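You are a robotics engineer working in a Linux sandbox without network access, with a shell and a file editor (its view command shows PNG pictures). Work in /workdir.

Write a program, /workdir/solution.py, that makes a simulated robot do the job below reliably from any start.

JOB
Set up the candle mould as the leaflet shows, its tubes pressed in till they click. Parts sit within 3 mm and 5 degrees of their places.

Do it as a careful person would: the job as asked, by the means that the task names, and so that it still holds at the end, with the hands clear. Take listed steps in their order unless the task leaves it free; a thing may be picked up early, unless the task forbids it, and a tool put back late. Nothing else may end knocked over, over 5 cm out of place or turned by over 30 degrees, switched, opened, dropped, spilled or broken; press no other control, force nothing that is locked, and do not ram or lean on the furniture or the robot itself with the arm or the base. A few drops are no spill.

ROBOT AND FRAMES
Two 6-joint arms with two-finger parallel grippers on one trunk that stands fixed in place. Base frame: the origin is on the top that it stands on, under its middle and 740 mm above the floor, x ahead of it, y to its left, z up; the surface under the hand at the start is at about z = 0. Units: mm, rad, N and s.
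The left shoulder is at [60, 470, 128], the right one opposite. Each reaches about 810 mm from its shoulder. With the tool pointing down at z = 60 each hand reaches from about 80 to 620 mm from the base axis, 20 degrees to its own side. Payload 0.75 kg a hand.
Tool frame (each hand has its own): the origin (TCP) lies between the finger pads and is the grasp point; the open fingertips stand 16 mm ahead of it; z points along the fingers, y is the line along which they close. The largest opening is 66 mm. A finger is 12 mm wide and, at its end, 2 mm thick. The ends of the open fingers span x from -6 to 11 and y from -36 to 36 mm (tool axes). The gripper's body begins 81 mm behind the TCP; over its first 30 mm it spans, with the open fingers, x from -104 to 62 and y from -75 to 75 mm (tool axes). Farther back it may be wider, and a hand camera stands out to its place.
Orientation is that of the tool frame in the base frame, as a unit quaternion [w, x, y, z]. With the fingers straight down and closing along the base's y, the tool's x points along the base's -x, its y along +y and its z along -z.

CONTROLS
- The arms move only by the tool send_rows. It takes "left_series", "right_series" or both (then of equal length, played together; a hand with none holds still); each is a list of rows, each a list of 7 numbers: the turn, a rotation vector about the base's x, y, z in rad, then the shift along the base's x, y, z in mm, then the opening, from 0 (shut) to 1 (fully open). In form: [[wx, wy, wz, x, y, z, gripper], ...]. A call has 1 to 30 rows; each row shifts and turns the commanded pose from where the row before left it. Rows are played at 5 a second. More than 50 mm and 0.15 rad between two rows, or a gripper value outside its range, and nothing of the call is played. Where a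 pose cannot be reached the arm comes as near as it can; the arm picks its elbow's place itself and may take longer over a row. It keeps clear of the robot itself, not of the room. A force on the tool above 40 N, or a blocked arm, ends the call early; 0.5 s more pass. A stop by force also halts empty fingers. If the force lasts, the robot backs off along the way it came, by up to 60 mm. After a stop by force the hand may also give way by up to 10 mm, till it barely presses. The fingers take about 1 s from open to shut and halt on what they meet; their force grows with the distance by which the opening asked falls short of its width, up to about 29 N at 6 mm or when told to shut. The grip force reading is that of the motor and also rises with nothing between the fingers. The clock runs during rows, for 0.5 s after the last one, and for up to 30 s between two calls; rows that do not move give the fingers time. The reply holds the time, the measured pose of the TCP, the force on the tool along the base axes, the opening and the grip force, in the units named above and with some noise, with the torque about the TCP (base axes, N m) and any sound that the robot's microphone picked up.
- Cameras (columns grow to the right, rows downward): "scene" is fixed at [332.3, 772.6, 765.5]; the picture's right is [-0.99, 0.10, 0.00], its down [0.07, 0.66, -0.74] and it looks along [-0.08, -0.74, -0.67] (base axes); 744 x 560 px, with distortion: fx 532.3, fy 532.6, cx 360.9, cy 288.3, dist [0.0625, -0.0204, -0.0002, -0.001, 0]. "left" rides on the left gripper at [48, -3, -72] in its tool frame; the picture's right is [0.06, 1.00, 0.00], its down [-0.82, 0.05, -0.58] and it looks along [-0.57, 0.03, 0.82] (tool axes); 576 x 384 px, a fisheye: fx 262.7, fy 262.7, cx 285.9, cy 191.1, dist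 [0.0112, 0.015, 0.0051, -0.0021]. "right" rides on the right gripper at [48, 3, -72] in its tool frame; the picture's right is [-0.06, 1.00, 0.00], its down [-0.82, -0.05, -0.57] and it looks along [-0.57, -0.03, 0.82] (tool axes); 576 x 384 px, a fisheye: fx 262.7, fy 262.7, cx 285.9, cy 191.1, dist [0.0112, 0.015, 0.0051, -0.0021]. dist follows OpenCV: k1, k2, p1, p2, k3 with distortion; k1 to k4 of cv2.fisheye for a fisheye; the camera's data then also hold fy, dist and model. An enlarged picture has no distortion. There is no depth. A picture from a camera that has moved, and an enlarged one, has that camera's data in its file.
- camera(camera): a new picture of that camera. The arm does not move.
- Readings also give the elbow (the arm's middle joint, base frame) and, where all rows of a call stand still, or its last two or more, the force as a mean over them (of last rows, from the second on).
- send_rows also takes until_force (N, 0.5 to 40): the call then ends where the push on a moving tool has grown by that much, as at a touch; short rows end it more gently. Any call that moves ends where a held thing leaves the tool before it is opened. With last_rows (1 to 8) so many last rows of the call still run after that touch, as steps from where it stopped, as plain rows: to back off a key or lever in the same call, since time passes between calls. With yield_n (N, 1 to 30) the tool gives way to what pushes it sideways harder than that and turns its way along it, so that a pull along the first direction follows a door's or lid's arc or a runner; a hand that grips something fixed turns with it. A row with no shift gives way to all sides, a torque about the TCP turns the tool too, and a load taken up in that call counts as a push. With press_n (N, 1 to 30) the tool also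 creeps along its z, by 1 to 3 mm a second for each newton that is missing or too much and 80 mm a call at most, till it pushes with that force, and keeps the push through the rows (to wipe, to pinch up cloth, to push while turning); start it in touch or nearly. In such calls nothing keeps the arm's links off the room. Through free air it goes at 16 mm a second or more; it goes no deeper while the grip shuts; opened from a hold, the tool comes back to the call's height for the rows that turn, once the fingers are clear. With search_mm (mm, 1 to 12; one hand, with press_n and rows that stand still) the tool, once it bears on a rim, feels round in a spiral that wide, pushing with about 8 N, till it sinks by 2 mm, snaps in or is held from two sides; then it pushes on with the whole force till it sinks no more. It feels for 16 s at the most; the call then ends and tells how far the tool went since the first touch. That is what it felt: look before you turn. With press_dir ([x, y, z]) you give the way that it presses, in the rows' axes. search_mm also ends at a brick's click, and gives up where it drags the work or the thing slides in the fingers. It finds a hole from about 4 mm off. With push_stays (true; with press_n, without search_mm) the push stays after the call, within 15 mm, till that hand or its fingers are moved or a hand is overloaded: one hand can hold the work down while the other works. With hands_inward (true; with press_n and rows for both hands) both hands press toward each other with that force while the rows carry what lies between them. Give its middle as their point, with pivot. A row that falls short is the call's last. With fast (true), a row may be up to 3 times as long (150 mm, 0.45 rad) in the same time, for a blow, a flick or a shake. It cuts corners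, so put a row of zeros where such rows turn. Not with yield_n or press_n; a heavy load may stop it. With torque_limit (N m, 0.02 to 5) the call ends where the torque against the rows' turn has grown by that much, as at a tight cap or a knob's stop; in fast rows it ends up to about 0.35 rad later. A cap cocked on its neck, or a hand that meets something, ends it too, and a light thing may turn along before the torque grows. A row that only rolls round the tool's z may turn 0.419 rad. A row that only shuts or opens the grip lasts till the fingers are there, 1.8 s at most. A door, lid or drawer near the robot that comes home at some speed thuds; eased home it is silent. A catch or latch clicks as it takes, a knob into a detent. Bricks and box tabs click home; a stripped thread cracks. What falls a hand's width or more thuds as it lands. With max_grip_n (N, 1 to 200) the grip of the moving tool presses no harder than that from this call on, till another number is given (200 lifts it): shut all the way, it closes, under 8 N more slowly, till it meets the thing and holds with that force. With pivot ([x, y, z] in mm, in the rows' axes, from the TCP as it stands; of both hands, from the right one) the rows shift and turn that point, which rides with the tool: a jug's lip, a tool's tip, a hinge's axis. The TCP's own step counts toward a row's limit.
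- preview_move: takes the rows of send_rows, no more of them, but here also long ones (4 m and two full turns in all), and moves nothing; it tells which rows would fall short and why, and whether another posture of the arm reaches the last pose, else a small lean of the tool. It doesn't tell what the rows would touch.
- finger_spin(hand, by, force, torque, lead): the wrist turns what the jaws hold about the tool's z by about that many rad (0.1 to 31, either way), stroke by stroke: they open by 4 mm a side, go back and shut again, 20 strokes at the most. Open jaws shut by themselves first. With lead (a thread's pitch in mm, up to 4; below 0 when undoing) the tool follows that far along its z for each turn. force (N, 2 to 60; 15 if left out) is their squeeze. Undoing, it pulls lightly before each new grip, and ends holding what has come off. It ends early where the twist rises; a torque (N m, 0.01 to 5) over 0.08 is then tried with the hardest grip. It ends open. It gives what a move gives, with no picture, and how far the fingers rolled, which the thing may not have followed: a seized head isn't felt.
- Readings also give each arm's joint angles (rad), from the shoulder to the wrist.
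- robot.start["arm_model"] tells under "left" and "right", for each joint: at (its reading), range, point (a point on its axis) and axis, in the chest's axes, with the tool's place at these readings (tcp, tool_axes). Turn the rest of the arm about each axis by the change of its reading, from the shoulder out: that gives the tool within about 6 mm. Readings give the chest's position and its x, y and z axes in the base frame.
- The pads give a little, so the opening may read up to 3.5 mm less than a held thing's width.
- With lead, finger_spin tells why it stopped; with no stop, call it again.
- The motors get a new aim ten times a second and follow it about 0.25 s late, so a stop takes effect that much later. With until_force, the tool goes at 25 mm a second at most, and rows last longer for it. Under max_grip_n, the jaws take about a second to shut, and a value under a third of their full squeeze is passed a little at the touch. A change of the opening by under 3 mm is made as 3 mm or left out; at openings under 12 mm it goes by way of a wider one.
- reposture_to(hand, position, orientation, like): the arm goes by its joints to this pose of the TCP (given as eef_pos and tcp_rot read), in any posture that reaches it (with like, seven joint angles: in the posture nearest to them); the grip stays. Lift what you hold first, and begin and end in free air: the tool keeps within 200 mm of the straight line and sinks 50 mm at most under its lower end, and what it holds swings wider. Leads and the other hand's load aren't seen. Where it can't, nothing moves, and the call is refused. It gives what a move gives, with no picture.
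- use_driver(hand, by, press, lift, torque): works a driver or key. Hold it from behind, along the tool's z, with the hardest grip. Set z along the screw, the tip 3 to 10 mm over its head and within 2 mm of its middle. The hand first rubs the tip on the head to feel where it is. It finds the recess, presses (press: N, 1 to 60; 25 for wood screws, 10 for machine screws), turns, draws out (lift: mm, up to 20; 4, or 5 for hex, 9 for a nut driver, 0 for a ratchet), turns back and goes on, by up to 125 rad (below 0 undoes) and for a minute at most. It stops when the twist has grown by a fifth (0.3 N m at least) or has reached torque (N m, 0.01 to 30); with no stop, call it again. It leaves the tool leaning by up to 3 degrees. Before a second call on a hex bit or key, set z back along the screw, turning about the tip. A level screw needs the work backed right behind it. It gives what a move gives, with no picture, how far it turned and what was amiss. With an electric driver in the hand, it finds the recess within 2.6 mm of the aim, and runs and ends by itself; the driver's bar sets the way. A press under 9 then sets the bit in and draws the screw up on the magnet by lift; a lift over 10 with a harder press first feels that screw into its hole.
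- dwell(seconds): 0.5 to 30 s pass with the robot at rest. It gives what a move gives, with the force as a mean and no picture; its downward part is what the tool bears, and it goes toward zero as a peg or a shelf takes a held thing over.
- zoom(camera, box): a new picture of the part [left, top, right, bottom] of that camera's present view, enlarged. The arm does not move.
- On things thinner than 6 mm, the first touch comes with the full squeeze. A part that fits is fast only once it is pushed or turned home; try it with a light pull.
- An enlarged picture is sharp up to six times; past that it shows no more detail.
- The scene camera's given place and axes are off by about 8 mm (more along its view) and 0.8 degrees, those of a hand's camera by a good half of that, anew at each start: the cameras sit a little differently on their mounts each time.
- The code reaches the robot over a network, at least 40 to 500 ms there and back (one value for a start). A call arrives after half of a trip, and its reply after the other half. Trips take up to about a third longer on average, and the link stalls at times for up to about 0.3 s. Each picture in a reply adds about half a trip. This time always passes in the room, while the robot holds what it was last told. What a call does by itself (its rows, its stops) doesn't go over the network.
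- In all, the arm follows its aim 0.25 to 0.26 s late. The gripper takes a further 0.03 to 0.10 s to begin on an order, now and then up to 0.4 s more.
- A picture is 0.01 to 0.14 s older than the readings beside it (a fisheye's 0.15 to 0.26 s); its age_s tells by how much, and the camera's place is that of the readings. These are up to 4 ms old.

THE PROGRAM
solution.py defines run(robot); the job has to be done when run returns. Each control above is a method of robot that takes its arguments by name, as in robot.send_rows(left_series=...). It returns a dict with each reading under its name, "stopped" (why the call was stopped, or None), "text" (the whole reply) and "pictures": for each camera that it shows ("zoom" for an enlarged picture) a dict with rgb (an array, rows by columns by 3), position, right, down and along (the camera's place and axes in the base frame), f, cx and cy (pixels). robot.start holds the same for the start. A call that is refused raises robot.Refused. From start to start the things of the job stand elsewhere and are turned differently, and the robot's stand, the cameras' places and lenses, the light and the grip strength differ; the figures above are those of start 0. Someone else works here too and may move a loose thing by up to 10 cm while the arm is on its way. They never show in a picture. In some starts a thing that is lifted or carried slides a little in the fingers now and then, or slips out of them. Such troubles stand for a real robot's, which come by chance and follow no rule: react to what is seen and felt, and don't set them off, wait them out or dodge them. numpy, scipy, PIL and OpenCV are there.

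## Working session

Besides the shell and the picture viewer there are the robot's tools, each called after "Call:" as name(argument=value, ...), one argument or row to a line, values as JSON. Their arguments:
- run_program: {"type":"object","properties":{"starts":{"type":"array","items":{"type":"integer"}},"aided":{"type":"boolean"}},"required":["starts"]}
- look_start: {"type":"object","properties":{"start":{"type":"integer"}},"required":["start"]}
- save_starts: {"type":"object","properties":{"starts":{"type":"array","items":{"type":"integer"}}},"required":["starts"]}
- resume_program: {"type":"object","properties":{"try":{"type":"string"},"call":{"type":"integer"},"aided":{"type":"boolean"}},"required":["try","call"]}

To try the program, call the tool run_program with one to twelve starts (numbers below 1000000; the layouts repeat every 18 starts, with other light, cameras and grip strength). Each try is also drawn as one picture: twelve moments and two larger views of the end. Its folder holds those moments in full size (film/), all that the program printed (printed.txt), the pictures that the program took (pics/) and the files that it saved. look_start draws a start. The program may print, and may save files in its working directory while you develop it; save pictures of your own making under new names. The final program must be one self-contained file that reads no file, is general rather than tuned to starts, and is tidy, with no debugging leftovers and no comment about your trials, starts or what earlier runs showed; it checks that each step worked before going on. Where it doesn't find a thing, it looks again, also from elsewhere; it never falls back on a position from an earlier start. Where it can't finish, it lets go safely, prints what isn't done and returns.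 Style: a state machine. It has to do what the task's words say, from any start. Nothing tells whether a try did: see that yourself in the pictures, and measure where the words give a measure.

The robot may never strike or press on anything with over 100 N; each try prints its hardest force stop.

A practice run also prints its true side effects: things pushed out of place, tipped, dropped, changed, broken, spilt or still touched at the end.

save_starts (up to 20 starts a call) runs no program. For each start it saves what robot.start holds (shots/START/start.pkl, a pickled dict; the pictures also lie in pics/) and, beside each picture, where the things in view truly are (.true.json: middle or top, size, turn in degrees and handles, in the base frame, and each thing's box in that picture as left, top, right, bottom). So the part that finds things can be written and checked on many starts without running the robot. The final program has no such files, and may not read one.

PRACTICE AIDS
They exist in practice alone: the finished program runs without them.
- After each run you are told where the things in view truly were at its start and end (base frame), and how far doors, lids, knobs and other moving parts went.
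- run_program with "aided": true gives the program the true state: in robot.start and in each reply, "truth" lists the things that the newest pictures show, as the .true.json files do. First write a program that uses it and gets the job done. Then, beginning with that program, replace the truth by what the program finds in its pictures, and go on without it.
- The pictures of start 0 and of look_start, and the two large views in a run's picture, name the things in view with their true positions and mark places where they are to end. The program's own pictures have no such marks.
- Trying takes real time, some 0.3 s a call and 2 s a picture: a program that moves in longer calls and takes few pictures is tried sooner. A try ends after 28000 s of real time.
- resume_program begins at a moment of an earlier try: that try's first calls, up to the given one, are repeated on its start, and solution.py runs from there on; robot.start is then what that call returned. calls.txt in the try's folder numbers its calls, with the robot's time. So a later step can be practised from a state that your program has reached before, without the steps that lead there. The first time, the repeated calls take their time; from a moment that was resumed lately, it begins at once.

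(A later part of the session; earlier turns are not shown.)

```bash
cd /workdir && cat src/c_parts.py src/j_scout.py
```

```text
# ------------------------------------------------------------------ the mould and its surroundings

SLOTS = (-60.0, 0.0, 60.0)      # sockets and holes, along the x of the base, pan, bar and blocks
SOCKET_FLOOR, SOCKET_RIM = 20.0, 35.7
TUBE_LENGTH, FLANGE_TOP = 120.0, 114.0
SADDLE_FLOOR, SADDLE_TOP = 14.8, 24.5
BAR_HEIGHT = 17.7
PIN_SHAFT, PIN_LENGTH = 130.0, 148.0
PIN_BLOCK_TOP, PIN_IN_BLOCK = 50.0, 5.5
ROUND = ("tube", "pin")


def both(a):
    return -a, a


def base_shape():
    shape = Shape().box(both(104.7), both(42.1), (0, 18.2), edges="top")
    shape.rectangle(*both(104.9), *both(41.9), 1.1)
    shape.box(both(125), both(10), (0, 4), edges="")
    for x in SLOTS:
        shape.cylinder(x, 17.9, (SOCKET_FLOOR, SOCKET_RIM), bore=13.15)
        shape.circle(x, 14.7, SOCKET_RIM).circle(x, 13.15, SOCKET_RIM - 1.9)
    return shape


def tube_shape():
    shape = Shape(2.5).cylinder(0, 12.95, (1.6, 110), edges="foot sides").cylinder(0, 16.45, (110, FLANGE_TOP))
    shape.cylinder(0, 13, (FLANGE_TOP, TUBE_LENGTH - 1), bore=10, edges="")
    return shape.circle(0, 11.96, TUBE_LENGTH).circle(0, 10.05, TUBE_LENGTH)


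def pan_shape():
    shape = Shape(2.5).box(both(94.6), both(26.55), (0, 1.2), [(x, 0, 13.7) for x in SLOTS], "foot")
    shape.box(both(94.6), both(26.55), (0.8, 4.8), [(x, 0, 15) for x in SLOTS], "")
    for x in SLOTS:
        shape.circle(x, 13.7, 1).circle(x, 15, 4.8)
    for k in (-1, 1):
        shape.box(both(93.6), (24.1 * k, 26.55 * k), (0, 15.7), edges="top")
        shape.box((91.15 * k, 94.7 * k), both(24), (0, 22.5), edges="")
        shape.box((79.6 * k, 91.15 * k), both(13.1), (3, SADDLE_FLOOR), edges="")
        for x, y, z in ((79.6, 8.4, SADDLE_FLOOR), (91.15, 24, 22.5), (94.7, 24, SADDLE_TOP)):
            shape.line((x * k, -y, z), (x * k, y, z))
        for j in (-1, 1):
            shape.box((79.6 * k, 91.15 * k), (8.45 * j, 13.1 * j), (3, 22.5), edges="")
            for y, z in ((8.45, 22.5), (10.5, SADDLE_TOP), (13.05, SADDLE_TOP)):
                shape.line((79.6 * k, y * j, z), (91.15 * k, y * j, z))
    return shape


def bar_shape():
    shape = Shape(2.5).box(both(90.5), both(8.05), (0, BAR_HEIGHT), [(x, 0, 4.4) for x in SLOTS])
    shape.box(both(90), both(7.5), (2.1, BAR_HEIGHT - 2.1), [(x, 0, 2.4) for x in SLOTS], "")
    for x in SLOTS:
        for radius, z in ((4.4, 0), (2.4, 2.1), (2.4, BAR_HEIGHT - 2.1), (4.4, BAR_HEIGHT)):
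            shape.circle(x, radius, z)
    return shape


def pin_shape():
    shape = Shape(2.0).cylinder(0, 1.9, (2.5, PIN_SHAFT), edges="foot sides")
    shape.cylinder(0, 7.8, (PIN_SHAFT, PIN_LENGTH - 3), edges="sides")
    return shape.circle(0, 7.8, PIN_SHAFT, 48).circle(0, 5.9, PIN_LENGTH, 36)


def block_shape(length, height, hole):
    shape = Shape().box(both(length / 2), both(25), (0, height))
    for x in SLOTS:
        shape.circle(x, hole, height)
    return shape


def leaflet_shape():
    side = ((-96.5, 0), (56.5, 265), (96.5, 0))
    shape = Shape(8).hull([(x, y, z) for x in both(210) for y, z in side])
    return shape.line(*[(x, *side[k]) for x, k in ((-210, 0), (210, 0), (210, 1), (-210, 1), (-210, 0))])


def finger_shape(gap):
    """Both fingers in the tool's axes, with the edges that the hand's own camera sees."""
    shape = Shape(1.0)
    sections = ((15.5, -1.5, 8.3, 0, 1.6), (-12, -11.6, 13.7, 2.7, 14), (-30, -18.2, 21, 4.5, 23),
                (-48, -25, 28, 6.3, 26), (-72, -18, 20, 7, 26))
    for k in (-1, 1):
        def at(x, y, z):
            return x, k * (gap / 2 + y), z
        shape.line(at(8.32, -0.06, 15.5), at(-1.55, -0.06, 15.5), at(-16.39, 4.06, -25))
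        shape.line(at(8.32, 1.58, 15.5), at(13.67, 13.94, -12))
        shape.hull([at(x, y, z) for z, x0, x1, y0, y1 in sections for x in (x0, x1) for y in (y0, y1)])
    return shape.box((-20, 20), both(75), (-96, -72), edges="")


def hand_balls(gap):
    """Balls (x, y, z, radius) that fill the gripper, in the tool's axes; the bulky parts padded."""
    finger = [(x, y, z, r) for z, xs, y, r in (
        (14.7, (-0.8, 7.5), 0.9, 0.9), (8, (-2.3, 7.6), 2.8, 2.2), (0, (-3.6, 7.6), 5, 3.7),
        (-10, (-5.5, 8), 7.8, 5.5), (-22, (-8, 10), 11.5, 8), (-38, (-13, 1, 16), 14.5, 12),
        (-58, (-10, 10), 15, 14)) for x in xs]
    body = [(x, y, -84, 18) for x in (-8, 8) for y in range(-63, 64, 21)]
    body += [(30, 0, -80, 13), (48, 0, -79, 18), (-15, 0, -112, 35), (-50, 0, -120, 22),
             (-88, 8, -112, 32), (-88, -8, -112, 32)]
    return np.array([(x, k * (gap / 2 + y), z, r) for k in (-1, 1) for x, y, z, r in finger] + body)


def ball_row(a, b, radius, count):
    return np.c_[np.linspace(a, b, count), np.full(count, radius)]


SHAPES = {"base": base_shape(), "tube": tube_shape(), "pan": pan_shape(), "bar": bar_shape(),
          "pin": pin_shape(), "tube block": block_shape(180, 22, 14),
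          "pin block": block_shape(170, PIN_BLOCK_TOP, 3.3), "leaflet": leaflet_shape()}
SHAPES["stand"] = SHAPES["base"].joined(*[(SHAPES["tube"], (x, 0, SOCKET_FLOOR)) for x in SLOTS])
PART_BALLS = {
    "tube": np.vstack([ball_row((0, 0, 10), (0, 0, 95), 14, 7), [(0, 0, 108, 18)]]),
    "pan": np.vstack([ball_row((-84, y, 12), (84, y, 12), 15, 9) for y in both(14)]),
    "bar": ball_row((-83, 0, 9), (83, 0, 9), 11, 13),
    "pin": np.vstack([ball_row((0, 0, 3), (0, 0, 125), 5, 14), [(0, 0, 139, 11)]])}
# How each thing can lie on the table, seen from a frame under its middle with x along it.
LYING_TUBE = pose((-60, 0, 12.95), spin(1, 88.2 * DEG))
RESTS = {kind: [np.eye(4)] for kind in SHAPES}
RESTS["tube"] = [LYING_TUBE, flat_pose(0, 0, np.pi) @ LYING_TUBE]
RESTS["pin"] = [pose((-74, 0, 1.9), spin(1, 87.4 * DEG))]
RESTS["pan"].append(pose(Z * SADDLE_TOP, spin(0, np.pi)))
RESTS["bar"].append(pose((0, BAR_HEIGHT / 2, 8.05), spin(0, np.pi / 2)))


def rings(*sections):
    """Points on level circles, each given as (x, z, radius)."""
    return [(x + r * np.cos(a), r * np.sin(a), z) for x, z, r in sections for a in np.arange(12) * np.pi / 6]


# The robot's own body, with the margin that it keeps around it.
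MAST = Shape().cylinder(0, 50, (0, 46), edges="").cylinder(0, 38, (0, 90), edges="").hull(
    rings((3, 60, 24), (-42, 200, 33), (-170, 600, 33)))
ARM_FOOT = Shape().hull(rings((0, 0, 118), (0, 100, 110), (0, 150, 85))).box((-190, 0), both(55), (0, 75), edges="")


@dataclass(eq=False)
class Thing:
    kind: str
    T: np.ndarray
    slot: float = None      # where along the base it has been set in; None while it is loose
    sure: bool = False      # has a close look told which way round it lies?
    pressed: int = 0        # of a tube: the number of the last press that should have sent it home

    @property
    def shape(self):
        return SHAPES[self.kind]

    @property
    def upright(self):
        return self.T[2, 2] > 0.9

    @property
    def middle(self):
        return apply(self.T, Z * {"tube": TUBE_LENGTH / 2, "pin": PIN_LENGTH - 9}.get(self.kind, BAR_HEIGHT / 2))


def strays(kind, A, B, eye=None):
    """How far a part's ends lie apart between two poses; of a part in its place, those that an eye sees."""
    ends = np.outer((0, 1) if eye is None else (1,), Z * TUBE_LENGTH if kind == "tube" else Z * PIN_LENGTH)
    ends = ends if kind in ROUND else np.outer((-1, 1), X * 80)
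    off = apply(A, ends) - apply(B, ends)
    if eye is not None:     # an eye tells distances far less well than directions
        rays = apply(A, ends) - eye
        off -= 0.6 * rays * ((off * rays).sum(1) / (rays * rays).sum(1))[:, None]
    return np.linalg.norm(off, axis=1).max()


# ------------------------------------------------------------------ looking

WANTED = {"leaflet": 1, "pin block": 1, "pin": 3, "tube block": 1, "pan": 1, "bar": 1, "tube": 3}
# For the left hand, mirrored for the right: the camera's place, its target (None: the base) and
# the bearing of its picture's top. The varied postures are what tells the joints' offsets apart.
SURVEY = (((270, 110, 400), None, -75), ((210, 300, 420), None, -60), ((130, 260, 400), (80, 220, 0), -140),
          ((150, 250, 390), None, 120), ((330, 450, 400), (320, 440, 0), 50),
          ((440, 240, 400), (470, 200, 0), 15), ((400, 170, 400), None, 0))


def ways_to_lie(thing):
    """The poses that look alike from afar."""
    if thing.kind in ROUND and abs(thing.T[2, 2]) > 0.9:
        up = flat_pose(*thing.middle[:2], 0)
        return [thing.T] if thing.kind == "pin" else [up, up @ pose(Z * TUBE_LENGTH, spin(0, np.pi))]
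    centre = apply(thing.T, thing.shape.bounds()[0])
    frame = flat_pose(*centre[:2], yaw_of(thing.T[:3, 2 if thing.kind in ROUND else 0]))
    return [frame @ rest for rest in RESTS[thing.kind]]


def surround(shape, T, margin):
    points = apply(T, shape.points[::3])
    return np.vstack([points + margin * way for way in (X, -X, Y, -Y)])


class Scout:
    """Finds the things and measures their poses with the hands' cameras."""

    def __init__(self, rig, room):
        self.rig, self.room, self.calibration = rig, room, Calibration(rig.arms)

    def park(self, arm):
        home = arm.solve(pose((330, arm.side * 450, 330), spin(1, np.pi - 0.5)))
        if np.abs(arm.q - home).max() > 0.15:
            self.room.go(arm, home)

    def take_turn(self, arm):
        self.park(self.rig.other(arm))

    def tour(self, arm):
        """Pictures of this arm's side of the table, taken from above everything."""
        self.take_turn(arm)
        self.rig.set_gap(arm, FULL_GAP)
        mirror, calibration = np.array([1, arm.side, 1]), self.calibration
        for eye, target, bearing in SURVEY:
            centre = calibration.base.T[:3, 3] if calibration.base else (230, 0, 0)
            q = self.room.viewpoints(arm, eye * mirror, centre if target is None else target * mirror, TALLEST)
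            if len(q):
                tops = -(arm.chain(q)[0] @ arm.mount)[:, :3, 1]
                self.room.go(arm, q[np.argmax(tops @ (rot(Z * bearing * DEG) @ X * mirror))], TALLEST)
                yield self.rig.view(arm)

    def calibrate(self, view):
        arm, calibration = view.arm, self.calibration
        if not calibration.knows_mount(arm):
            tips = np.array(list(itertools.product(both(18), both(48), (16, -22))))
            calibration.see_fingers(self.rig.view(arm, apply(arm.tool, tips)))
        if not calibration.sightings:
            found = Chart([place_view(view)], reach=400).matches("base", 1, 0.6)
            calibration.base = Thing("base", found[0][1]) if found else None
        base = calibration.base
        if base and len(Outline(place_view(view), base.shape, base.T, [view.fingers]).points) > 350:
            calibration.see_base(self.rig.view(arm, surround(base.shape, base.T, 40)))

    def first_survey(self):
        views = []
        for arm in self.rig.arms:
            for view in self.tour(arm):
                views.append(view)
                self.calibrate(view)
        if min(map(self.calibration.count, self.rig.arms)) < 2:
            return False
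        self.room.things = [self.calibration.base]
        chart = Chart([place_view(view) for view in views])
        self.room.table = chart.table_outline()
        find_things(chart, self.room, {**WANTED, "tube": 0})
        del chart
        self.calibration.see_landmarks(views, self.room)
        self.find([place_view(view) for view in views])
        for view in views:
            view.lighten()
        return True

    def missing(self):
        return {kind: count - len(self.room.all(kind)) for kind, count in WANTED.items()}

    def find(self, views, middle=(270, 0), reach=630):
        if max(self.missing().values()) > 0:
            find_things(Chart(views, middle, reach), self.room, self.missing())

    def refresh(self, view):
        """Forget the loose things that are not where they were, and find them anew in the view."""
        for thing in list(self.room.things):
            if thing.slot is None and thing.kind in MARKS and thing is not view.arm.holding:
                if agreement([view], thing, self.room.fixed + self.room.scenery(thing), "table") > 0.6:
                    self.room.things.remove(thing)
        self.find([view], view.eye, 420)

    def face(self, point, distance=250.0, slant=0.0, without=(), times=3):
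        """Bring a camera to look down at a point, from a new place each time; gives its arm."""
        options = []
        for arm in self.rig.arms:
            inward = unit((arm.shoulder - point) * (1, 1, 0))
            for far, back, aside in itertools.product((1, 1.3), (0, 0.3, 0.6), (0, -0.4, 0.4)):
                eye = point + far * distance * unit(Z + back * inward + aside * np.cross(Z, inward))
                hidden = any(shape.blocks(apply(inv(T), [point]), apply(inv(T), eye))[0]
                             for shape, T in self.room.fixed + self.room.scenery(*without))
                cost = 5 * (far + abs(np.hypot(back, aside) - slant)) + 20 * hidden
                cost += np.linalg.norm(point - arm.shoulder) / 60
                options += [(cost + ease(q), arm, q, eye)
                            for q in self.room.viewpoints(arm, eye, point, SAFE_HEIGHT)[::2]]
        for _ in range(times):
            if options:
                _, arm, q, eye = min(options, key=lambda o: o[0] + np.abs(o[2] - o[1].q).sum())
                self.take_turn(arm)
                self.rig.set_gap(arm, FULL_GAP)
                self.room.go(arm, q)
                yield arm
                options = [option for option in options if np.linalg.norm(option[3] - eye) > 100]

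    def search_views(self, near):
        """Pictures of the place where something was lost, then of its surroundings, then of the whole table."""
        for way in (0 * X, X, Y, -X, -Y) if near is not None else ():
            for arm in self.face(near + 150 * way, distance=320, times=1):
                yield self.rig.view(arm)
        for arm in self.rig.arms:
            yield from self.tour(arm)

    def hunt(self, kind, views, tried):
        """Find a fallen part that doesn't lie flat: by its colour in these views, then by its edges in closer ones."""
        guesses = slanted_guesses(Chart(views, views[-1].eye, 350), self.room, kind, tried)
        if guesses:
            point = Thing(kind, guesses[0]).middle
            tried.append(point)
            views = [self.rig.view(arm, point + 140 * np.array([X, Y, -X, -Y])) for arm in self.face(point, slant=0.6)]
            fit = best_slant(views, self.room, kind, slanted_guesses(Chart(views, point, 100), self.room, kind))
            if fit.good(0.55, 150):
                self.room.things.append(Thing(kind, fit.T, sure=True))

    def fit(self, view, thing, T, ways, tries=4):
        parts = self.room.all("tube") + self.room.all("base") if thing.kind == "stand" else [thing]
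        others = [view.fingers, *self.room.scenery(*parts, view.arm.holding)]
        other = self.rig.other(view.arm)
        if other.holding:
            others.append((finger_shape(other.gap), other.tool))
        if view.arm.holding not in (None, thing):
            others.append((view.arm.holding.shape, view.tool @ view.arm.in_hand))
        return fit_shape([(view, others)], thing.shape, T, ways, tries)

    def examine(self, thing):
        """Look closely at a loose thing to learn which way round it lies."""
        for arm in self.face(thing.middle, without=[thing], times=2):
            view = self.rig.view(arm, surround(thing.shape, thing.T, 18))
            fits = [self.fit(view, thing, T, table_ways(T, thing.middle, 3.5, 4, 2)) for T in ways_to_lie(thing)]
            best = max(fits, key=lambda fit: fit.evidence)
            if best.good(0.6):
                thing.T, thing.sure = best.T, True
                break
        return thing.sure

    def fit_near(self, view, thing, T, shift, turn, height, lean):
        middle = Thing(thing.kind, T).middle
        ways = [table_ways(T, middle, shift, turn, height), turns(T, middle, X * lean * DEG, Y * lean * DEG)]
        return self.fit(view, thing, T, np.vstack(ways), 7)

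    def measure(self, view, thing, T, tilt=0.4):
        """The pose near T of a thing close to the hand, as that hand's camera sees it, or None."""
        for doubt in ((2.5, 1.5, 2.5, tilt), (6, 5, 4, 3 * tilt)):
            fit = self.fit_near(view, thing, T, *doubt)
            if fit.good(0.6):
                return fit.T
        return None

    def fit_held(self, arm, view, in_hand, play):
        T, (x, y, z) = view.tool @ in_hand, view.tool[:3, :3].T
        ways = np.vstack([slides(x * 2.5 * play, z * 2 * play, y * 0.5),
                          turns(T, apply(view.tool, PADS), y * 2.5 * play * DEG, z * 1.5 * DEG, x * DEG)])
        return fit_shape([(view, [view.fingers])], arm.holding.shape, T, ways)

    def measure_held(self, arm, view):
        """Update the pose of the held part in the hand, if it is near the one expected."""
        fit = self.fit_held(arm, view, arm.in_hand, 1)
        if not fit.good(0.8):
            fit = max(fit, self.fit_held(arm, view, arm.in_hand, 2.5), key=lambda f: f.merit)
        if fit.good(0.68):
            arm.in_hand = inv(view.tool) @ fit.T
        return fit.good(0.68)

    def find_held(self, arm):
        """Look for the held part in all the ways that it may have swung and slid between the fingers."""
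        shape = arm.holding.shape
        if self.measure_held(arm, self.rig.view(arm, surround(shape, arm.carried, 12))):
            return True
        swings = pose(PADS, spin(1, np.arange(-180, 180, 10) * DEG)) @ pose(-PADS) @ arm.in_hand
        slid = {"tube": (0, -18, 25, 50), "pin": (0,)}.get(arm.holding.kind, (-25, 0, 25))
        along = Z if arm.holding.kind in ROUND else X
        guesses = [swing @ pose(along * slide) for swing in swings for slide in slid]
        view = self.rig.view(arm, np.vstack([apply(arm.tool @ T, shape.points[::9]) for T in guesses]))
        guesses.sort(key=lambda T: -rough_match(view, shape, view.tool @ T, [view.fingers]))
        best = max((self.fit_held(arm, view, T, 2.5) for T in guesses[:24]), key=lambda fit: fit.evidence)
        if best.good(0.6):
            arm.in_hand = inv(view.tool) @ best.T
        return self.measure_held(arm, self.rig.view(arm, surround(shape, arm.carried, 12)))
```

```bash
cd /workdir && cat src/k_hands.py src/e_arm.py
```

```text
# ------------------------------------------------------------------ handling

# On its way in a part stops at these heights above its seat, coming at these speeds. The bar and the pins
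# slide the last bit by themselves: a hand that held them there would tip the tubes till they came loose.
DESCENTS = {"tube": ((0, 2),), "pan": ((1, 2),), "bar": ((9, 3),), "pin": ((116, 2.5), (85, 5), (55, 6), (25, 6))}
HELD_UP = {"tube": 13.0, "pan": 3.0, "bar": 4.0, "pin": 7.0}    # one that stays this much higher has caught


class Failed(Exception):
    """A step did not work."""


class Misplaced(Failed):
    """A part that has been set in may have left its place."""


def squared(T, goal, kind):
    """The goal, turned about its axis so that the part looks the same but has least far to turn."""
    if kind in ROUND:
        return pose(goal[:3, 3], turn_onto(T[:3, 2], goal[:3, 2]) @ T[:3, :3])
    return max(goal @ alike(kind), key=lambda G: G[:3, 0] @ T[:3, 0])


class Hands:
    """Takes parts and sets them in, correcting each move by what the hand's camera sees."""

    def __init__(self, rig, room, scout):
        self.rig, self.room, self.scout = rig, room, scout

    def go_above(self, arm, tool, heights):
        for height, back in itertools.product(heights, (0, 30)):
            q = arm.solve(shifted(backed(tool, back), Z * height))
            if self.room.clearance(arm, q, load=arm.load) > 8:
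                return self.room.go(arm, q)
        self.room.go(arm, arm.solve(tool))

    def approach(self, plan):
        """Come over a loose part and see that it is still there."""
        arm, thing = plan.arm, plan.thing
        self.scout.take_turn(arm)
        self.rig.set_gap(arm, FULL_GAP)
        self.go_above(arm, backed(thing.T @ plan.grasp, HOVER), (130, 90, 50))
        self.scout.refresh(self.rig.view(arm))
        if thing not in self.room.things:
            raise Failed(f"the {thing.kind} has been moved")

    def close_in(self, plan, stops):
        """Bring the fingers just short of their place on a part, measuring it at each stop; gives its pose."""
        arm, thing, rig, T = plan.arm, plan.thing, self.rig, plan.thing.T
        rig.set_gap(arm, plan.gap)
        for distance in stops:
            rig.line(arm, backed(T @ plan.grasp, distance), 15)
            view = rig.view(arm, surround(thing.shape, T, 10))
            T = self.scout.measure(view, thing, T, 1.2 if thing.kind == "pin" else 0.4)
            if T is None or np.linalg.norm(Thing(thing.kind, T).middle - thing.middle) > 12:
                self.room.mirages.append(Thing(thing.kind, thing.T))
                raise Failed(f"the {thing.kind} is not under the hand")
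        rig.settle(arm, backed(T @ plan.grasp, 20), TIPS, 0.9, (T @ plan.grasp)[:3, 2])
        return T

    def grasp(self, plan):
        arm, thing, rig = plan.arm, plan.thing, self.rig
        thing.T = self.close_in(plan, (HOVER, 22))
        tool = thing.T @ plan.grasp
        rig.line(arm, tool, 7)
        rig.settle(arm, tool, TIPS, 1.0, tool[:3, 0], 2)
        if plan.width == SHAFT_WIDTH:   # only fingertips that touch the table reach round it
            rig.push(arm, tool, -Z * 7, apply(tool, TIPS))
            rig.relax(arm)
        rig.set_gap(arm, 0)
        if abs(arm.gap - plan.width + 1.5) > 4 or arm.gap < SHUT:
            raise Failed(f"the fingers missed the {thing.kind}")
        arm.holding, arm.in_hand = thing, inv(arm.tool) @ thing.T
        arm.in_hand[1, 3] -= apply(inv(arm.tool), thing.middle)[1]

    def pass_on(self, giver, posture, plan):
        """Hold the part out, and take it with the other hand."""
        taker, thing = plan.arm, plan.thing
        self.scout.take_turn(giver)
        self.room.go(giver, posture)
        self.scout.find_held(giver)
        thing.T = giver.carried
        self.room.go(taker, taker.solve(backed(thing.T @ plan.grasp, 2 * HOVER)))
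        try:
            self.grasp(plan)
            giver.holding = None
        finally:
            idle = taker if giver.holding else giver
            self.rig.set_gap(idle, release_gap(thing.kind))
            self.rig.line(idle, backed(idle.tool, HOVER), 10)

    def lift(self, arm, height):
        """Raise the held part by this much; one that is in the mould, till it is out of it."""
        kind, place = arm.holding.kind, apply(inv(self.room.one("base").T), arm.carried[:3, 3])
        if (np.abs(place[:2]) < (90, 30)).all() and arm.carried[2, 2] > 0.9:
            height = max(height, SEATS[kind] + ENTRIES[kind] + 20 - place[2])
        if height > 1:
            self.rig.line(arm, shifted(arm.tool, Z * height), 8, free=False)

    def support(self, kind, slot):
        """What the part is to rest on, and its seat in that thing's axes."""
        if kind == "tube":
            return self.room.one("base"), pose((slot, 0, SOCKET_FLOOR))
        if kind == "pan":
            return Thing("stand", self.room.one("base").T), pose(Z * SEATS["pan"])
        if kind == "bar":
            return self.room.one("pan"), pose(Z * SADDLE_FLOOR)
        bar = self.room.one("bar")
        along = slot * np.sign(bar.T[:3, 0] @ self.room.one("base").T[:3, 0])
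        return bar, pose((along, 0, BAR_HEIGHT - PIN_SHAFT))

    def view_of(self, arm, shape, T, support):
        return self.rig.view(arm, np.vstack([surround(shape, T, 5), surround(support.shape, support.T, 0)]))

    def line_up(self, plan):
        """Bring the held part just over its place; gives the pose that it has when it is home."""
        arm, thing, rig = plan.arm, plan.thing, self.rig
        support, seat = self.support(thing.kind, plan.slot)
        depth = ENTRIES[thing.kind]
        for turn in range(7):
            view = self.view_of(arm, thing.shape, arm.carried, support)
            if not self.scout.measure_held(arm, view) or strays(thing.kind, inv(plan.grasp), arm.in_hand) > 14:
                raise Failed(f"the {thing.kind} has shifted in the fingers")
            seen = self.scout.measure(view, support, support.T)
            if seen is None:
                raise Misplaced(f"the place for the {thing.kind} cannot be made out")
            mouth = apply(seen @ seat, Z * depth)
            goal = flat_pose(*mouth[:2], yaw_of(seen[:3, 0]), mouth[2] - depth)
            goal = squared(arm.carried if turn else plan.goal, goal, thing.kind)
            off = twist_between(arm.carried, shifted(goal, Z * depth))
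            if off[5] > -9 and np.linalg.norm(off[3:5]) < 0.55 + 0.15 * turn and np.linalg.norm(off[:3]) < DEG:
                break
            tool = shifted(goal @ inv(arm.in_hand), Z * (depth + (5 if turn else 13)))
            rig.line(arm, tool, 8)
            rig.settle(arm, tool, arm.in_hand[:3, 3], 0.6, Z, 3)
        return goal

    def lower(self, arm, goal):
        """Lower the part onto its seat; False if it is held up on the way."""
        kind = arm.holding.kind
        for height, speed in DESCENTS[kind]:
            tool = shifted(goal @ inv(arm.in_hand), Z * height)
            self.rig.line(arm, tool, speed, free=False)
            if arm.tool[2, 3] - tool[2, 3] > HELD_UP[kind]:
                return False
            if height > 5:
                self.rig.settle(arm, tool, apply(inv(tool), apply(goal, Z * ENTRIES[kind])), 0.9, Z, 2)
        return True

    def press_held(self, arm, goal, before):
        """Press the held tube down, harder and harder, till it clicks or the fingers slide on it."""
        for force in (14, 24, 31, 38):
            self.rig.push(arm, goal @ inv(arm.in_hand), -Z * force, goal[:3, 3])
            clicked, height = self.rig.clicked > before, arm.carried[2, 3] - goal[2, 3]
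            if clicked or not -3 < height < 6:
                break
        self.rig.relax(arm)
        if height >= 6 and not clicked:
            raise Failed("the tube sticks in the socket's mouth")
        return clicked

    def bear_down(self, plan):
        """Press on a tube's rim with the fingertips, till it clicks or as hard as any push fit needs."""
        arm, rig, before = plan.arm, self.rig, self.rig.clicked
        self.scout.take_turn(arm)
        self.go_above(arm, backed(plan.thing.T @ plan.grasp, HOVER + 20), (20,))
        tool = self.close_in(plan, (HOVER + 20, 22)) @ plan.grasp
        rig.line(arm, backed(tool, 5), 5)
        rig.settle(arm, backed(tool, 5), TIPS, 0.7, Z, 3)
        rig.set_gap(arm, RIM_GAP)
        for force in (12, 27, 33, 40):
            rig.push(arm, tool, -Z * force, apply(tool, TIPS))
            borne = abs(arm.tool[2, 3] - tool[2, 3] + 2) < 6
            if rig.clicked > before or not borne:
                break
        rig.relax(arm)
        rig.line(arm, backed(tool, 5), 3, free=False)
        rig.set_gap(arm, plan.gap)
        rig.line(arm, backed(tool, HOVER + 20), 8)
        if not borne:
            raise Misplaced("the fingers do not bear on the tube")

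    def lay_down(self, arm, goal):
        tool = goal @ inv(arm.in_hand)
        with suppress(Stopped):     # it has met the table sooner than expected
            self.rig.line(arm, shifted(tool, Z * 12), 5, free=False)
            self.rig.line(arm, tool, 3, free=False)
        self.let_go(arm, goal)

    def let_go(self, arm, goal):
        thing, arm.holding = arm.holding, None
        thing.T, thing.sure = goal, False
        self.rig.set_gap(arm, release_gap(thing.kind))
        self.rig.line(arm, backed(arm.tool, HOVER), 10)

    def inspect(self, arm, thing):
        """Whether the part is seen to sit in its place; else where it is seen, if at all."""
        support, seat = self.support(thing.kind, thing.slot)
        thing.T, thing.sure = squared(thing.T, support.T @ seat, thing.kind), True
        view = self.view_of(arm, thing.shape, thing.T, support)
        below = self.scout.measure(view, support, support.T)
        if below is None:
            return False, None
        place_view(view, support.T @ inv(below))
        near = self.scout.fit_near(view, thing, thing.T, 0.8, 0.4, 0.8, 0.3)
        far = self.scout.fit_near(view, thing, thing.T, 3.5, 2.5, 10 if thing.kind == "pin" else 4, 2.5)
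        if near.good(0.7, 25) and near.merit > far.merit - 0.05:
            return True, None
        return (strays(thing.kind, far.T, thing.T, view.eye) < 3, far.T) if far.good(0.6) else (False, None)


# ------------------------------------------------------------------ the arms

UPPER_ARM, FOREARM, HAND = np.array([59.55, 0, 300.0]), 300.0, 199.7
# The wrist always bends the same way and the elbow stays bent, so no path meets a singular posture.
JOINT_LOW = np.array([-2.4, -1.4, 0.5, -2.95, 0.3, -2.95])
JOINT_HIGH = np.array([2.4, 1.15, 2.9, 2.95, 2.05, 2.95])
FULL_GAP, SHUT = 66.0, 1.0      # the opening reads less than SHUT with nothing between the fingers
DROOP = np.array([2.5, 2.2, 2.5, 4, 6, 60]) * 1e-3            # rad that a joint gives for each N m
STICTION = np.array([4.5, 2, 6.8, 6, 3.5, 6.5]) * 1e-3      # rad that it trails its aim unloaded
STICTION_LOAD = np.array([0, 1.5, 0.87, 0, 0, 0]) * 1e-3    # and for each N m on it
DROOP_DOUBT = 3.5e-3    # rad by which a joint's droop may differ from what is reckoned


class Arm:
    """Kinematics of one arm. Joint angles q are true ones: the motors' readings plus offsets."""

    def __init__(self, name, start):
        self.name, self.side = name, 1 if name == "left" else -1
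        self.shoulder = np.add(start["chest position"], start["arm_model"][name]["point"][1])
        self.offset = np.zeros(6)
        self.lens = start["pictures"][name]
        self.read(start)
        self.given_mount = inv(self.reading) @ camera_pose(self.lens)
        self.mount = self.given_mount
        self.grip = min(self.gap / FULL_GAP, 1.0)
        self.holding = self.in_hand = None
        self.table_colour = np.zeros(3)     # as its camera shows it
        self.lag_error = np.zeros((2, 6))   # of each joint's droop, and of its stiction
        self.doubt = np.diag(np.repeat([0, DROOP_DOUBT, 1.5e-3], 6) ** 2)
        self.guess_aim(2e-3, 0.7)

    def read(self, reply):
        w, x, y, z = reply[f"{self.name}_tcp_rot"]
        self.reading = pose(reply[f"{self.name}_eef_pos"], Rotation.from_quat([x, y, z, w]).as_matrix())
        self.motors = np.array(reply[f"{self.name}_joint angles"])[[0, 1, 3, 4, 5, 6]]
        self.motors[[0, 3, 5]] *= -self.side
        self.motors = self.motors_at(self.reading)
        self.gap = reply[f"{self.name}_opening"]

    def motors_at(self, reading):
        """The motors' angles, more finely than they are reported, where the pose tells them."""
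        fine = self.solve(reading, limited=False)
        return fine if np.abs(fine - self.motors).max() < 0.03 else self.motors

    @property
    def q(self):
        return self.motors + self.offset

    @property
    def tool(self):
        return self.chain(self.q)[0]

    @property
    def carried(self):
        """The pose of the part that it holds, or held last."""
        return self.tool @ self.in_hand

    @property
    def load(self):
        return self.holding and (self.holding.kind, self.in_hand)

    def chain(self, q):
        """The tool's pose, the elbow, the wrist and the joints' axes."""
        q = np.moveaxis(np.asarray(q, float), -1, 0)
        waist = spin(2, q[0])
        fore = waist @ spin(1, q[1] + q[2])
        elbow = self.shoulder + waist @ spin(1, q[1]) @ UPPER_ARM
        wrist = elbow + FOREARM * fore[..., 2]
        rolled = fore @ spin(2, q[3])
        turn = rolled @ spin(1, q[4]) @ spin(2, q[5])
        axes = (waist[..., 2], waist[..., 1], waist[..., 1], fore[..., 2], rolled[..., 1], turn[..., 2])
        return pose(wrist + HAND * turn[..., 2], turn), elbow, wrist, np.stack(axes, -2)

    def solve(self, T, limited=True):
        """Joint angles for tool poses; NaN where there are none."""
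        x, y, z = np.moveaxis(T[..., :3, 3] - HAND * T[..., :3, 2] - self.shoulder, -1, 0)
        upper, crook = np.linalg.norm(UPPER_ARM), np.arctan2(UPPER_ARM[0], UPPER_ARM[2])
        cos = (x * x + y * y + z * z - upper ** 2 - FOREARM ** 2) / (2 * upper * FOREARM)
        bend = np.arccos(np.where(np.abs(cos) < 1, cos, np.nan))
        lean = np.arctan2(np.hypot(x, y), z) - np.arctan2(FOREARM * np.sin(bend), upper + FOREARM * cos)
        waist = np.arctan2(y, x)
        M = np.swapaxes(spin(2, waist) @ spin(1, lean + bend), -1, -2) @ T[..., :3, :3]
        q = np.stack([waist, lean - crook, bend + crook, np.arctan2(M[..., 1, 2], M[..., 0, 2]),
                      np.arccos(np.clip(M[..., 2, 2], -1, 1)), np.arctan2(M[..., 2, 1], -M[..., 2, 0])], -1)
        if limited:
            q = np.where(((q >= JOINT_LOW) & (q <= JOINT_HIGH)).all(-1, keepdims=True), q, np.nan)
        return q

    def moves(self, path):
        """The tool's turn and shift from each posture to the next."""
        poses = self.chain(path)[0]
        return np.array([twist_between(a, b) for a, b in zip(poses, poses[1:])])

    def steps(self, a, b):
        """The postures after a, up to b, at most a row apart."""
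        for count in itertools.count(2):
            path = np.linspace(a, b, count)
            if (np.linalg.norm(self.moves(path).reshape(-1, 2, 3), axis=2) < (0.14, 47)).all():
                return path[1:]

    def jacobian(self, q, point):
        """For each joint a column: how it turns the tool and shifts a point of it."""
        _, elbow, wrist, axes = self.chain(q)
        pivots = np.array([self.shoulder, self.shoulder, elbow, wrist, wrist, wrist])
        return np.c_[axes, np.cross(axes, point - pivots)].T

    def torques(self, q, force, point, last=5):
        """N m about each joint, from a force (N) at a point of the link after joint `last`."""
        return force @ self.jacobian(q, point)[3:] / 1000 * (np.arange(6) <= last)

    def lag(self, q, way):
        """How far the aim must lie from q for each joint to stop there when it comes that way."""
        tool, elbow, wrist, _ = self.chain(q)
        weights = ((7.8, 0.3 * self.shoulder + 0.7 * elbow, 1), (7.4, 0.45 * elbow + 0.55 * wrist, 2),
                   (8.8, apply(tool, (-10, 0, -115)), 5))
        load = sum(self.torques(q, -Z * weight, point, last) for weight, point, last in weights)
        middle = self.lag_error[0] - DROOP * load
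        return middle + way * (STICTION + STICTION_LOAD * np.abs(load) + self.lag_error[1])

    def learn_lag(self, aim, way, travel):
        """A Kalman filter: from where a free move ended, correct the supposed aim and the joints' lag.

        Rows only ever shift and turn the robot's aim, so its error is one of the tool's pose, not of the joints.
        """
        keep = np.repeat([1, np.exp(-travel / 2), 1], 6)
        drift = np.repeat([3e-4, 0.1, 6e-4, 2e-4], (3, 3, 6, 6))
        doubt = self.doubt * np.outer(keep, keep) + np.diag(drift ** 2 + DROOP_DOUBT ** 2 * (1 - keep ** 2))
        self.lag_error *= keep[6:].reshape(2, 6)
        due = self.chain(self.motors + self.lag(self.q, way))[0]
        to_joints = np.linalg.pinv(self.jacobian(self.motors, self.reading[:3, 3]))
        miss = to_joints @ twist_between(due, self.chain(aim)[0])
        to_joints[:, :3] = to_joints[:, :3] @ due[:3, :3]
        seen = np.hstack([-to_joints, np.eye(6), np.diag(way)])
        weight = np.linalg.inv(seen @ doubt @ seen.T + np.diag(np.where(way, 1.5e-3, STICTION) ** 2))
        gain = doubt @ seen.T @ weight / max(1, miss @ weight @ miss / 20) ** 0.5
        step, self.doubt = gain @ miss, doubt - gain @ seen @ doubt
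        self.aim = self.aim + to_joints @ step[:6]
        self.lag_error += step[6:].reshape(2, 6)

    def guess_aim(self, turn_doubt, shift_doubt):
        """The robot has set its own aim, and the arm has sunk a little below it."""
        self.aim = self.motors + self.lag(self.q, 0)
        self.doubt[:6], self.doubt[:, :6] = 0, 0
        self.doubt[:6, :6] = np.diag(np.repeat([turn_doubt, shift_doubt], 3) ** 2)

    def balls(self, q, gap=None):
        """Centres and radii of balls that fill the gripper, then the wrist, forearm and upper arm."""
        tool, elbow, wrist, _ = self.chain(q)
        hand = hand_balls(self.gap if gap is None else gap)
        links = [apply(tool, [(-8, 0, -150)])[..., 0, :], wrist]
        links += [wrist + (elbow - wrist) * t for t in np.linspace(0.15, 1, 7)]
        links += [elbow + (self.shoulder - elbow) * t for t in np.linspace(0.17, 0.85, 5)]
        centres = np.concatenate([apply(tool, hand[:, :3]), np.stack(links, -2)], -2)
        return centres, np.r_[hand[:, 3], 42, 45, np.full(12, 38)]


def ball_gaps(centres, radii, other_centres, other_radii):
    apart = np.linalg.norm(centres[..., :, None, :] - other_centres[..., None, :, :], axis=-1)
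    return (apart - radii[:, None] - other_radii).min((-1, -2))


class Stopped(Exception):
    """A move ended early."""


class Rig:
    """The robot's two arms and cameras."""
    STILL = 6e-4    # rad: a joint that is this near its goal is left alone

    def __init__(self, robot):
        self.robot = robot
        self.arms = [Arm(name, robot.start) for name in ("left", "right")]
        self.clicked = 0    # how many tubes are home: each snaps as it goes home and pops if it comes loose

    def other(self, arm):
        return self.arms[arm is self.arms[0]]

    def call(self, control, **arguments):
        try:
            reply = getattr(self.robot, control)(**arguments)
        except self.robot.Refused as refusal:
            raise Stopped(f"the robot refuses: {refusal}") from refusal
        for line in reply["text"].splitlines():
            if line.startswith("heard"):
                self.clicked = np.clip(self.clicked + line.count("snap") - line.count("pop"), 0, len(SLOTS))
        return reply

    def play(self, arm, aims, grip=None):
        """Lead the motors' aim through these joint angles, one row for each where it can."""
        if np.isnan(aims).any():
            raise Stopped("the arm cannot reach that pose")
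        arm.grip = arm.grip if grip is None else grip
        steps = [step for last, aim in zip([arm.aim, *aims], aims) for step in arm.steps(last, aim)]
        for chunk in np.array_split(steps, -(-len(steps) // 30)):
            rows = [[*map(float, move), float(arm.grip)] for move in arm.moves([arm.aim, *chunk])]
            reply = self.call("send_rows", **{f"{arm.name}_series": rows})
            arm.aim = chunk[-1]
            for each in self.arms:
                each.read(reply)
            if reply["stopped"] or "out of reach" in reply["text"]:
                arm.guess_aim(0.015, 8)
                raise Stopped(reply["stopped"] or "the arm falls short of a pose")

    def follow(self, arm, path, free=True):
        """Move through joint angles, a row apart, aiming ahead by each joint's stiction."""
        start = last = arm.q
        way, aims = np.zeros(6), []
        for q in path:
            moving = np.abs(q - last) > self.STILL
            way, last = np.where(moving, np.sign(q - last), way), np.where(moving, q, last)
            aims.append(q - arm.offset + arm.lag(q, way))
        self.play(arm, [*aims, aims[-1], aims[-1], path[-1] - arm.offset + arm.lag(path[-1], 0)])
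        if free:
            arm.learn_lag(aims[-1], way, np.abs(path[-1] - start).max())
        if np.linalg.norm(arm.moves([arm.q, path[-1]])[0, 3:]) > 15:
            raise Stopped("the arm does not get to its pose")

    def travel(self, arm, corners, speed):
        """Move along straight pieces in joint space, starting and ending gently."""
        dense = np.vstack([np.linspace(a, b, 40, endpoint=False)
                           for a, b in zip([arm.q, *corners], corners)] + [corners[-1]])
        places = arm.chain(dense)[0][:, :3, 3]
        cost = np.maximum(np.linalg.norm(np.diff(places, axis=0), axis=1) / speed,
                          np.abs(np.diff(dense, axis=0)).max(1) / (speed * 3e-3))
        clock = np.r_[0, np.cumsum(cost + 1e-9)]
        steps = np.arange(int(clock[-1]) + 3)
        pace = np.minimum(1, 0.4 * np.minimum(steps + 1, steps[::-1] + 0.7))
        times = np.cumsum(pace) / pace.sum() * clock[-1]
        self.follow(arm, np.array([np.interp(times, clock, joint) for joint in dense.T]).T)

    def line(self, arm, goal, speed=12.0, free=True):
        """Move the tool straight to a pose."""
        start = arm.tool
        move = twist_between(start, goal)
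        count = int(max(np.linalg.norm(move[3:]) / speed, np.linalg.norm(move[:3]) / 0.06)) + 1
        path = arm.solve(np.array([twisted(start, move * (k + 1) / count) for k in range(count)]), False)
        if not np.abs(np.diff(np.vstack([arm.q, path]), axis=0)).max() < 0.6:
            raise Stopped("the arm cannot follow that line")
        self.follow(arm, path, free)

    def settle(self, arm, goal, point, within, loose, tries=4):
        """Correct the pose till a point of the tool is where the goal puts it, less strictly along `loose`."""
        for _ in range(tries):
            off = apply(arm.tool, point) - apply(goal, point)
            off -= 0.65 * loose * (off @ loose)
            if np.linalg.norm(off) < within and np.linalg.norm(twist_between(arm.tool, goal)[:3]) < 0.6 * DEG:
                return
            self.line(arm, goal)

    def push(self, arm, goal, force, point, rows=6):
        """Aim so far beyond a pose that the soft joints press with about this force at the point."""
        q = arm.solve(goal, False)
        torque = arm.torques(q, force, point)
        aim = q - arm.offset + arm.lag(q, np.tanh(torque / 0.3)) + DROOP * torque
        self.play(arm, [*np.linspace(arm.aim, aim, rows + 1)[1:], aim, aim])

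    def relax(self, arm):
        """Stop pressing: aim at where the arm is."""
        self.play(arm, np.linspace(arm.aim, arm.motors + arm.lag(arm.q, 0), 4)[1:])

    def set_gap(self, arm, gap):
        if abs(gap / FULL_GAP - arm.grip) > 0.01:
            self.play(arm, [arm.aim] * 3, grip=gap / FULL_GAP)

    def view(self, arm, around=None):
        """The hand camera's whole picture, or an enlarged one that holds the points given."""
        if around is None:
            picture = self.call("camera", camera=arm.name)["pictures"][arm.name]
        else:
            uv = lens_project(arm.lens, apply(inv(arm.tool @ arm.mount), around))
            size = np.array(arm.lens["rgb"].shape[1::-1])
            low, high = np.clip(uv.min(0) - 6, 0, size - 40), np.clip(uv.max(0) + 6, 40, size)
            box = [*np.minimum(low, high - 40), *np.maximum(high, low + 40)]
            picture = self.call("zoom", camera=arm.name, box=[int(v) for v in box])["pictures"]["zoom"]
        view = View(picture)
        view.arm, view.gap, view.motors = arm, arm.gap, arm.motors_at(view.T @ inv(arm.given_mount))
        view.other_arm = self.other(arm).balls(self.other(arm).q)
        return place_view(view)


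def place_view(view, correction=np.eye(4)):
    """Give a hand camera's view its pose, by the arm's present calibration."""
    view.tool = correction @ view.arm.chain(view.motors + view.arm.offset)[0]
    view.T = view.tool @ view.arm.mount
    view.fingers = (finger_shape(view.gap), view.tool)
    return view
```

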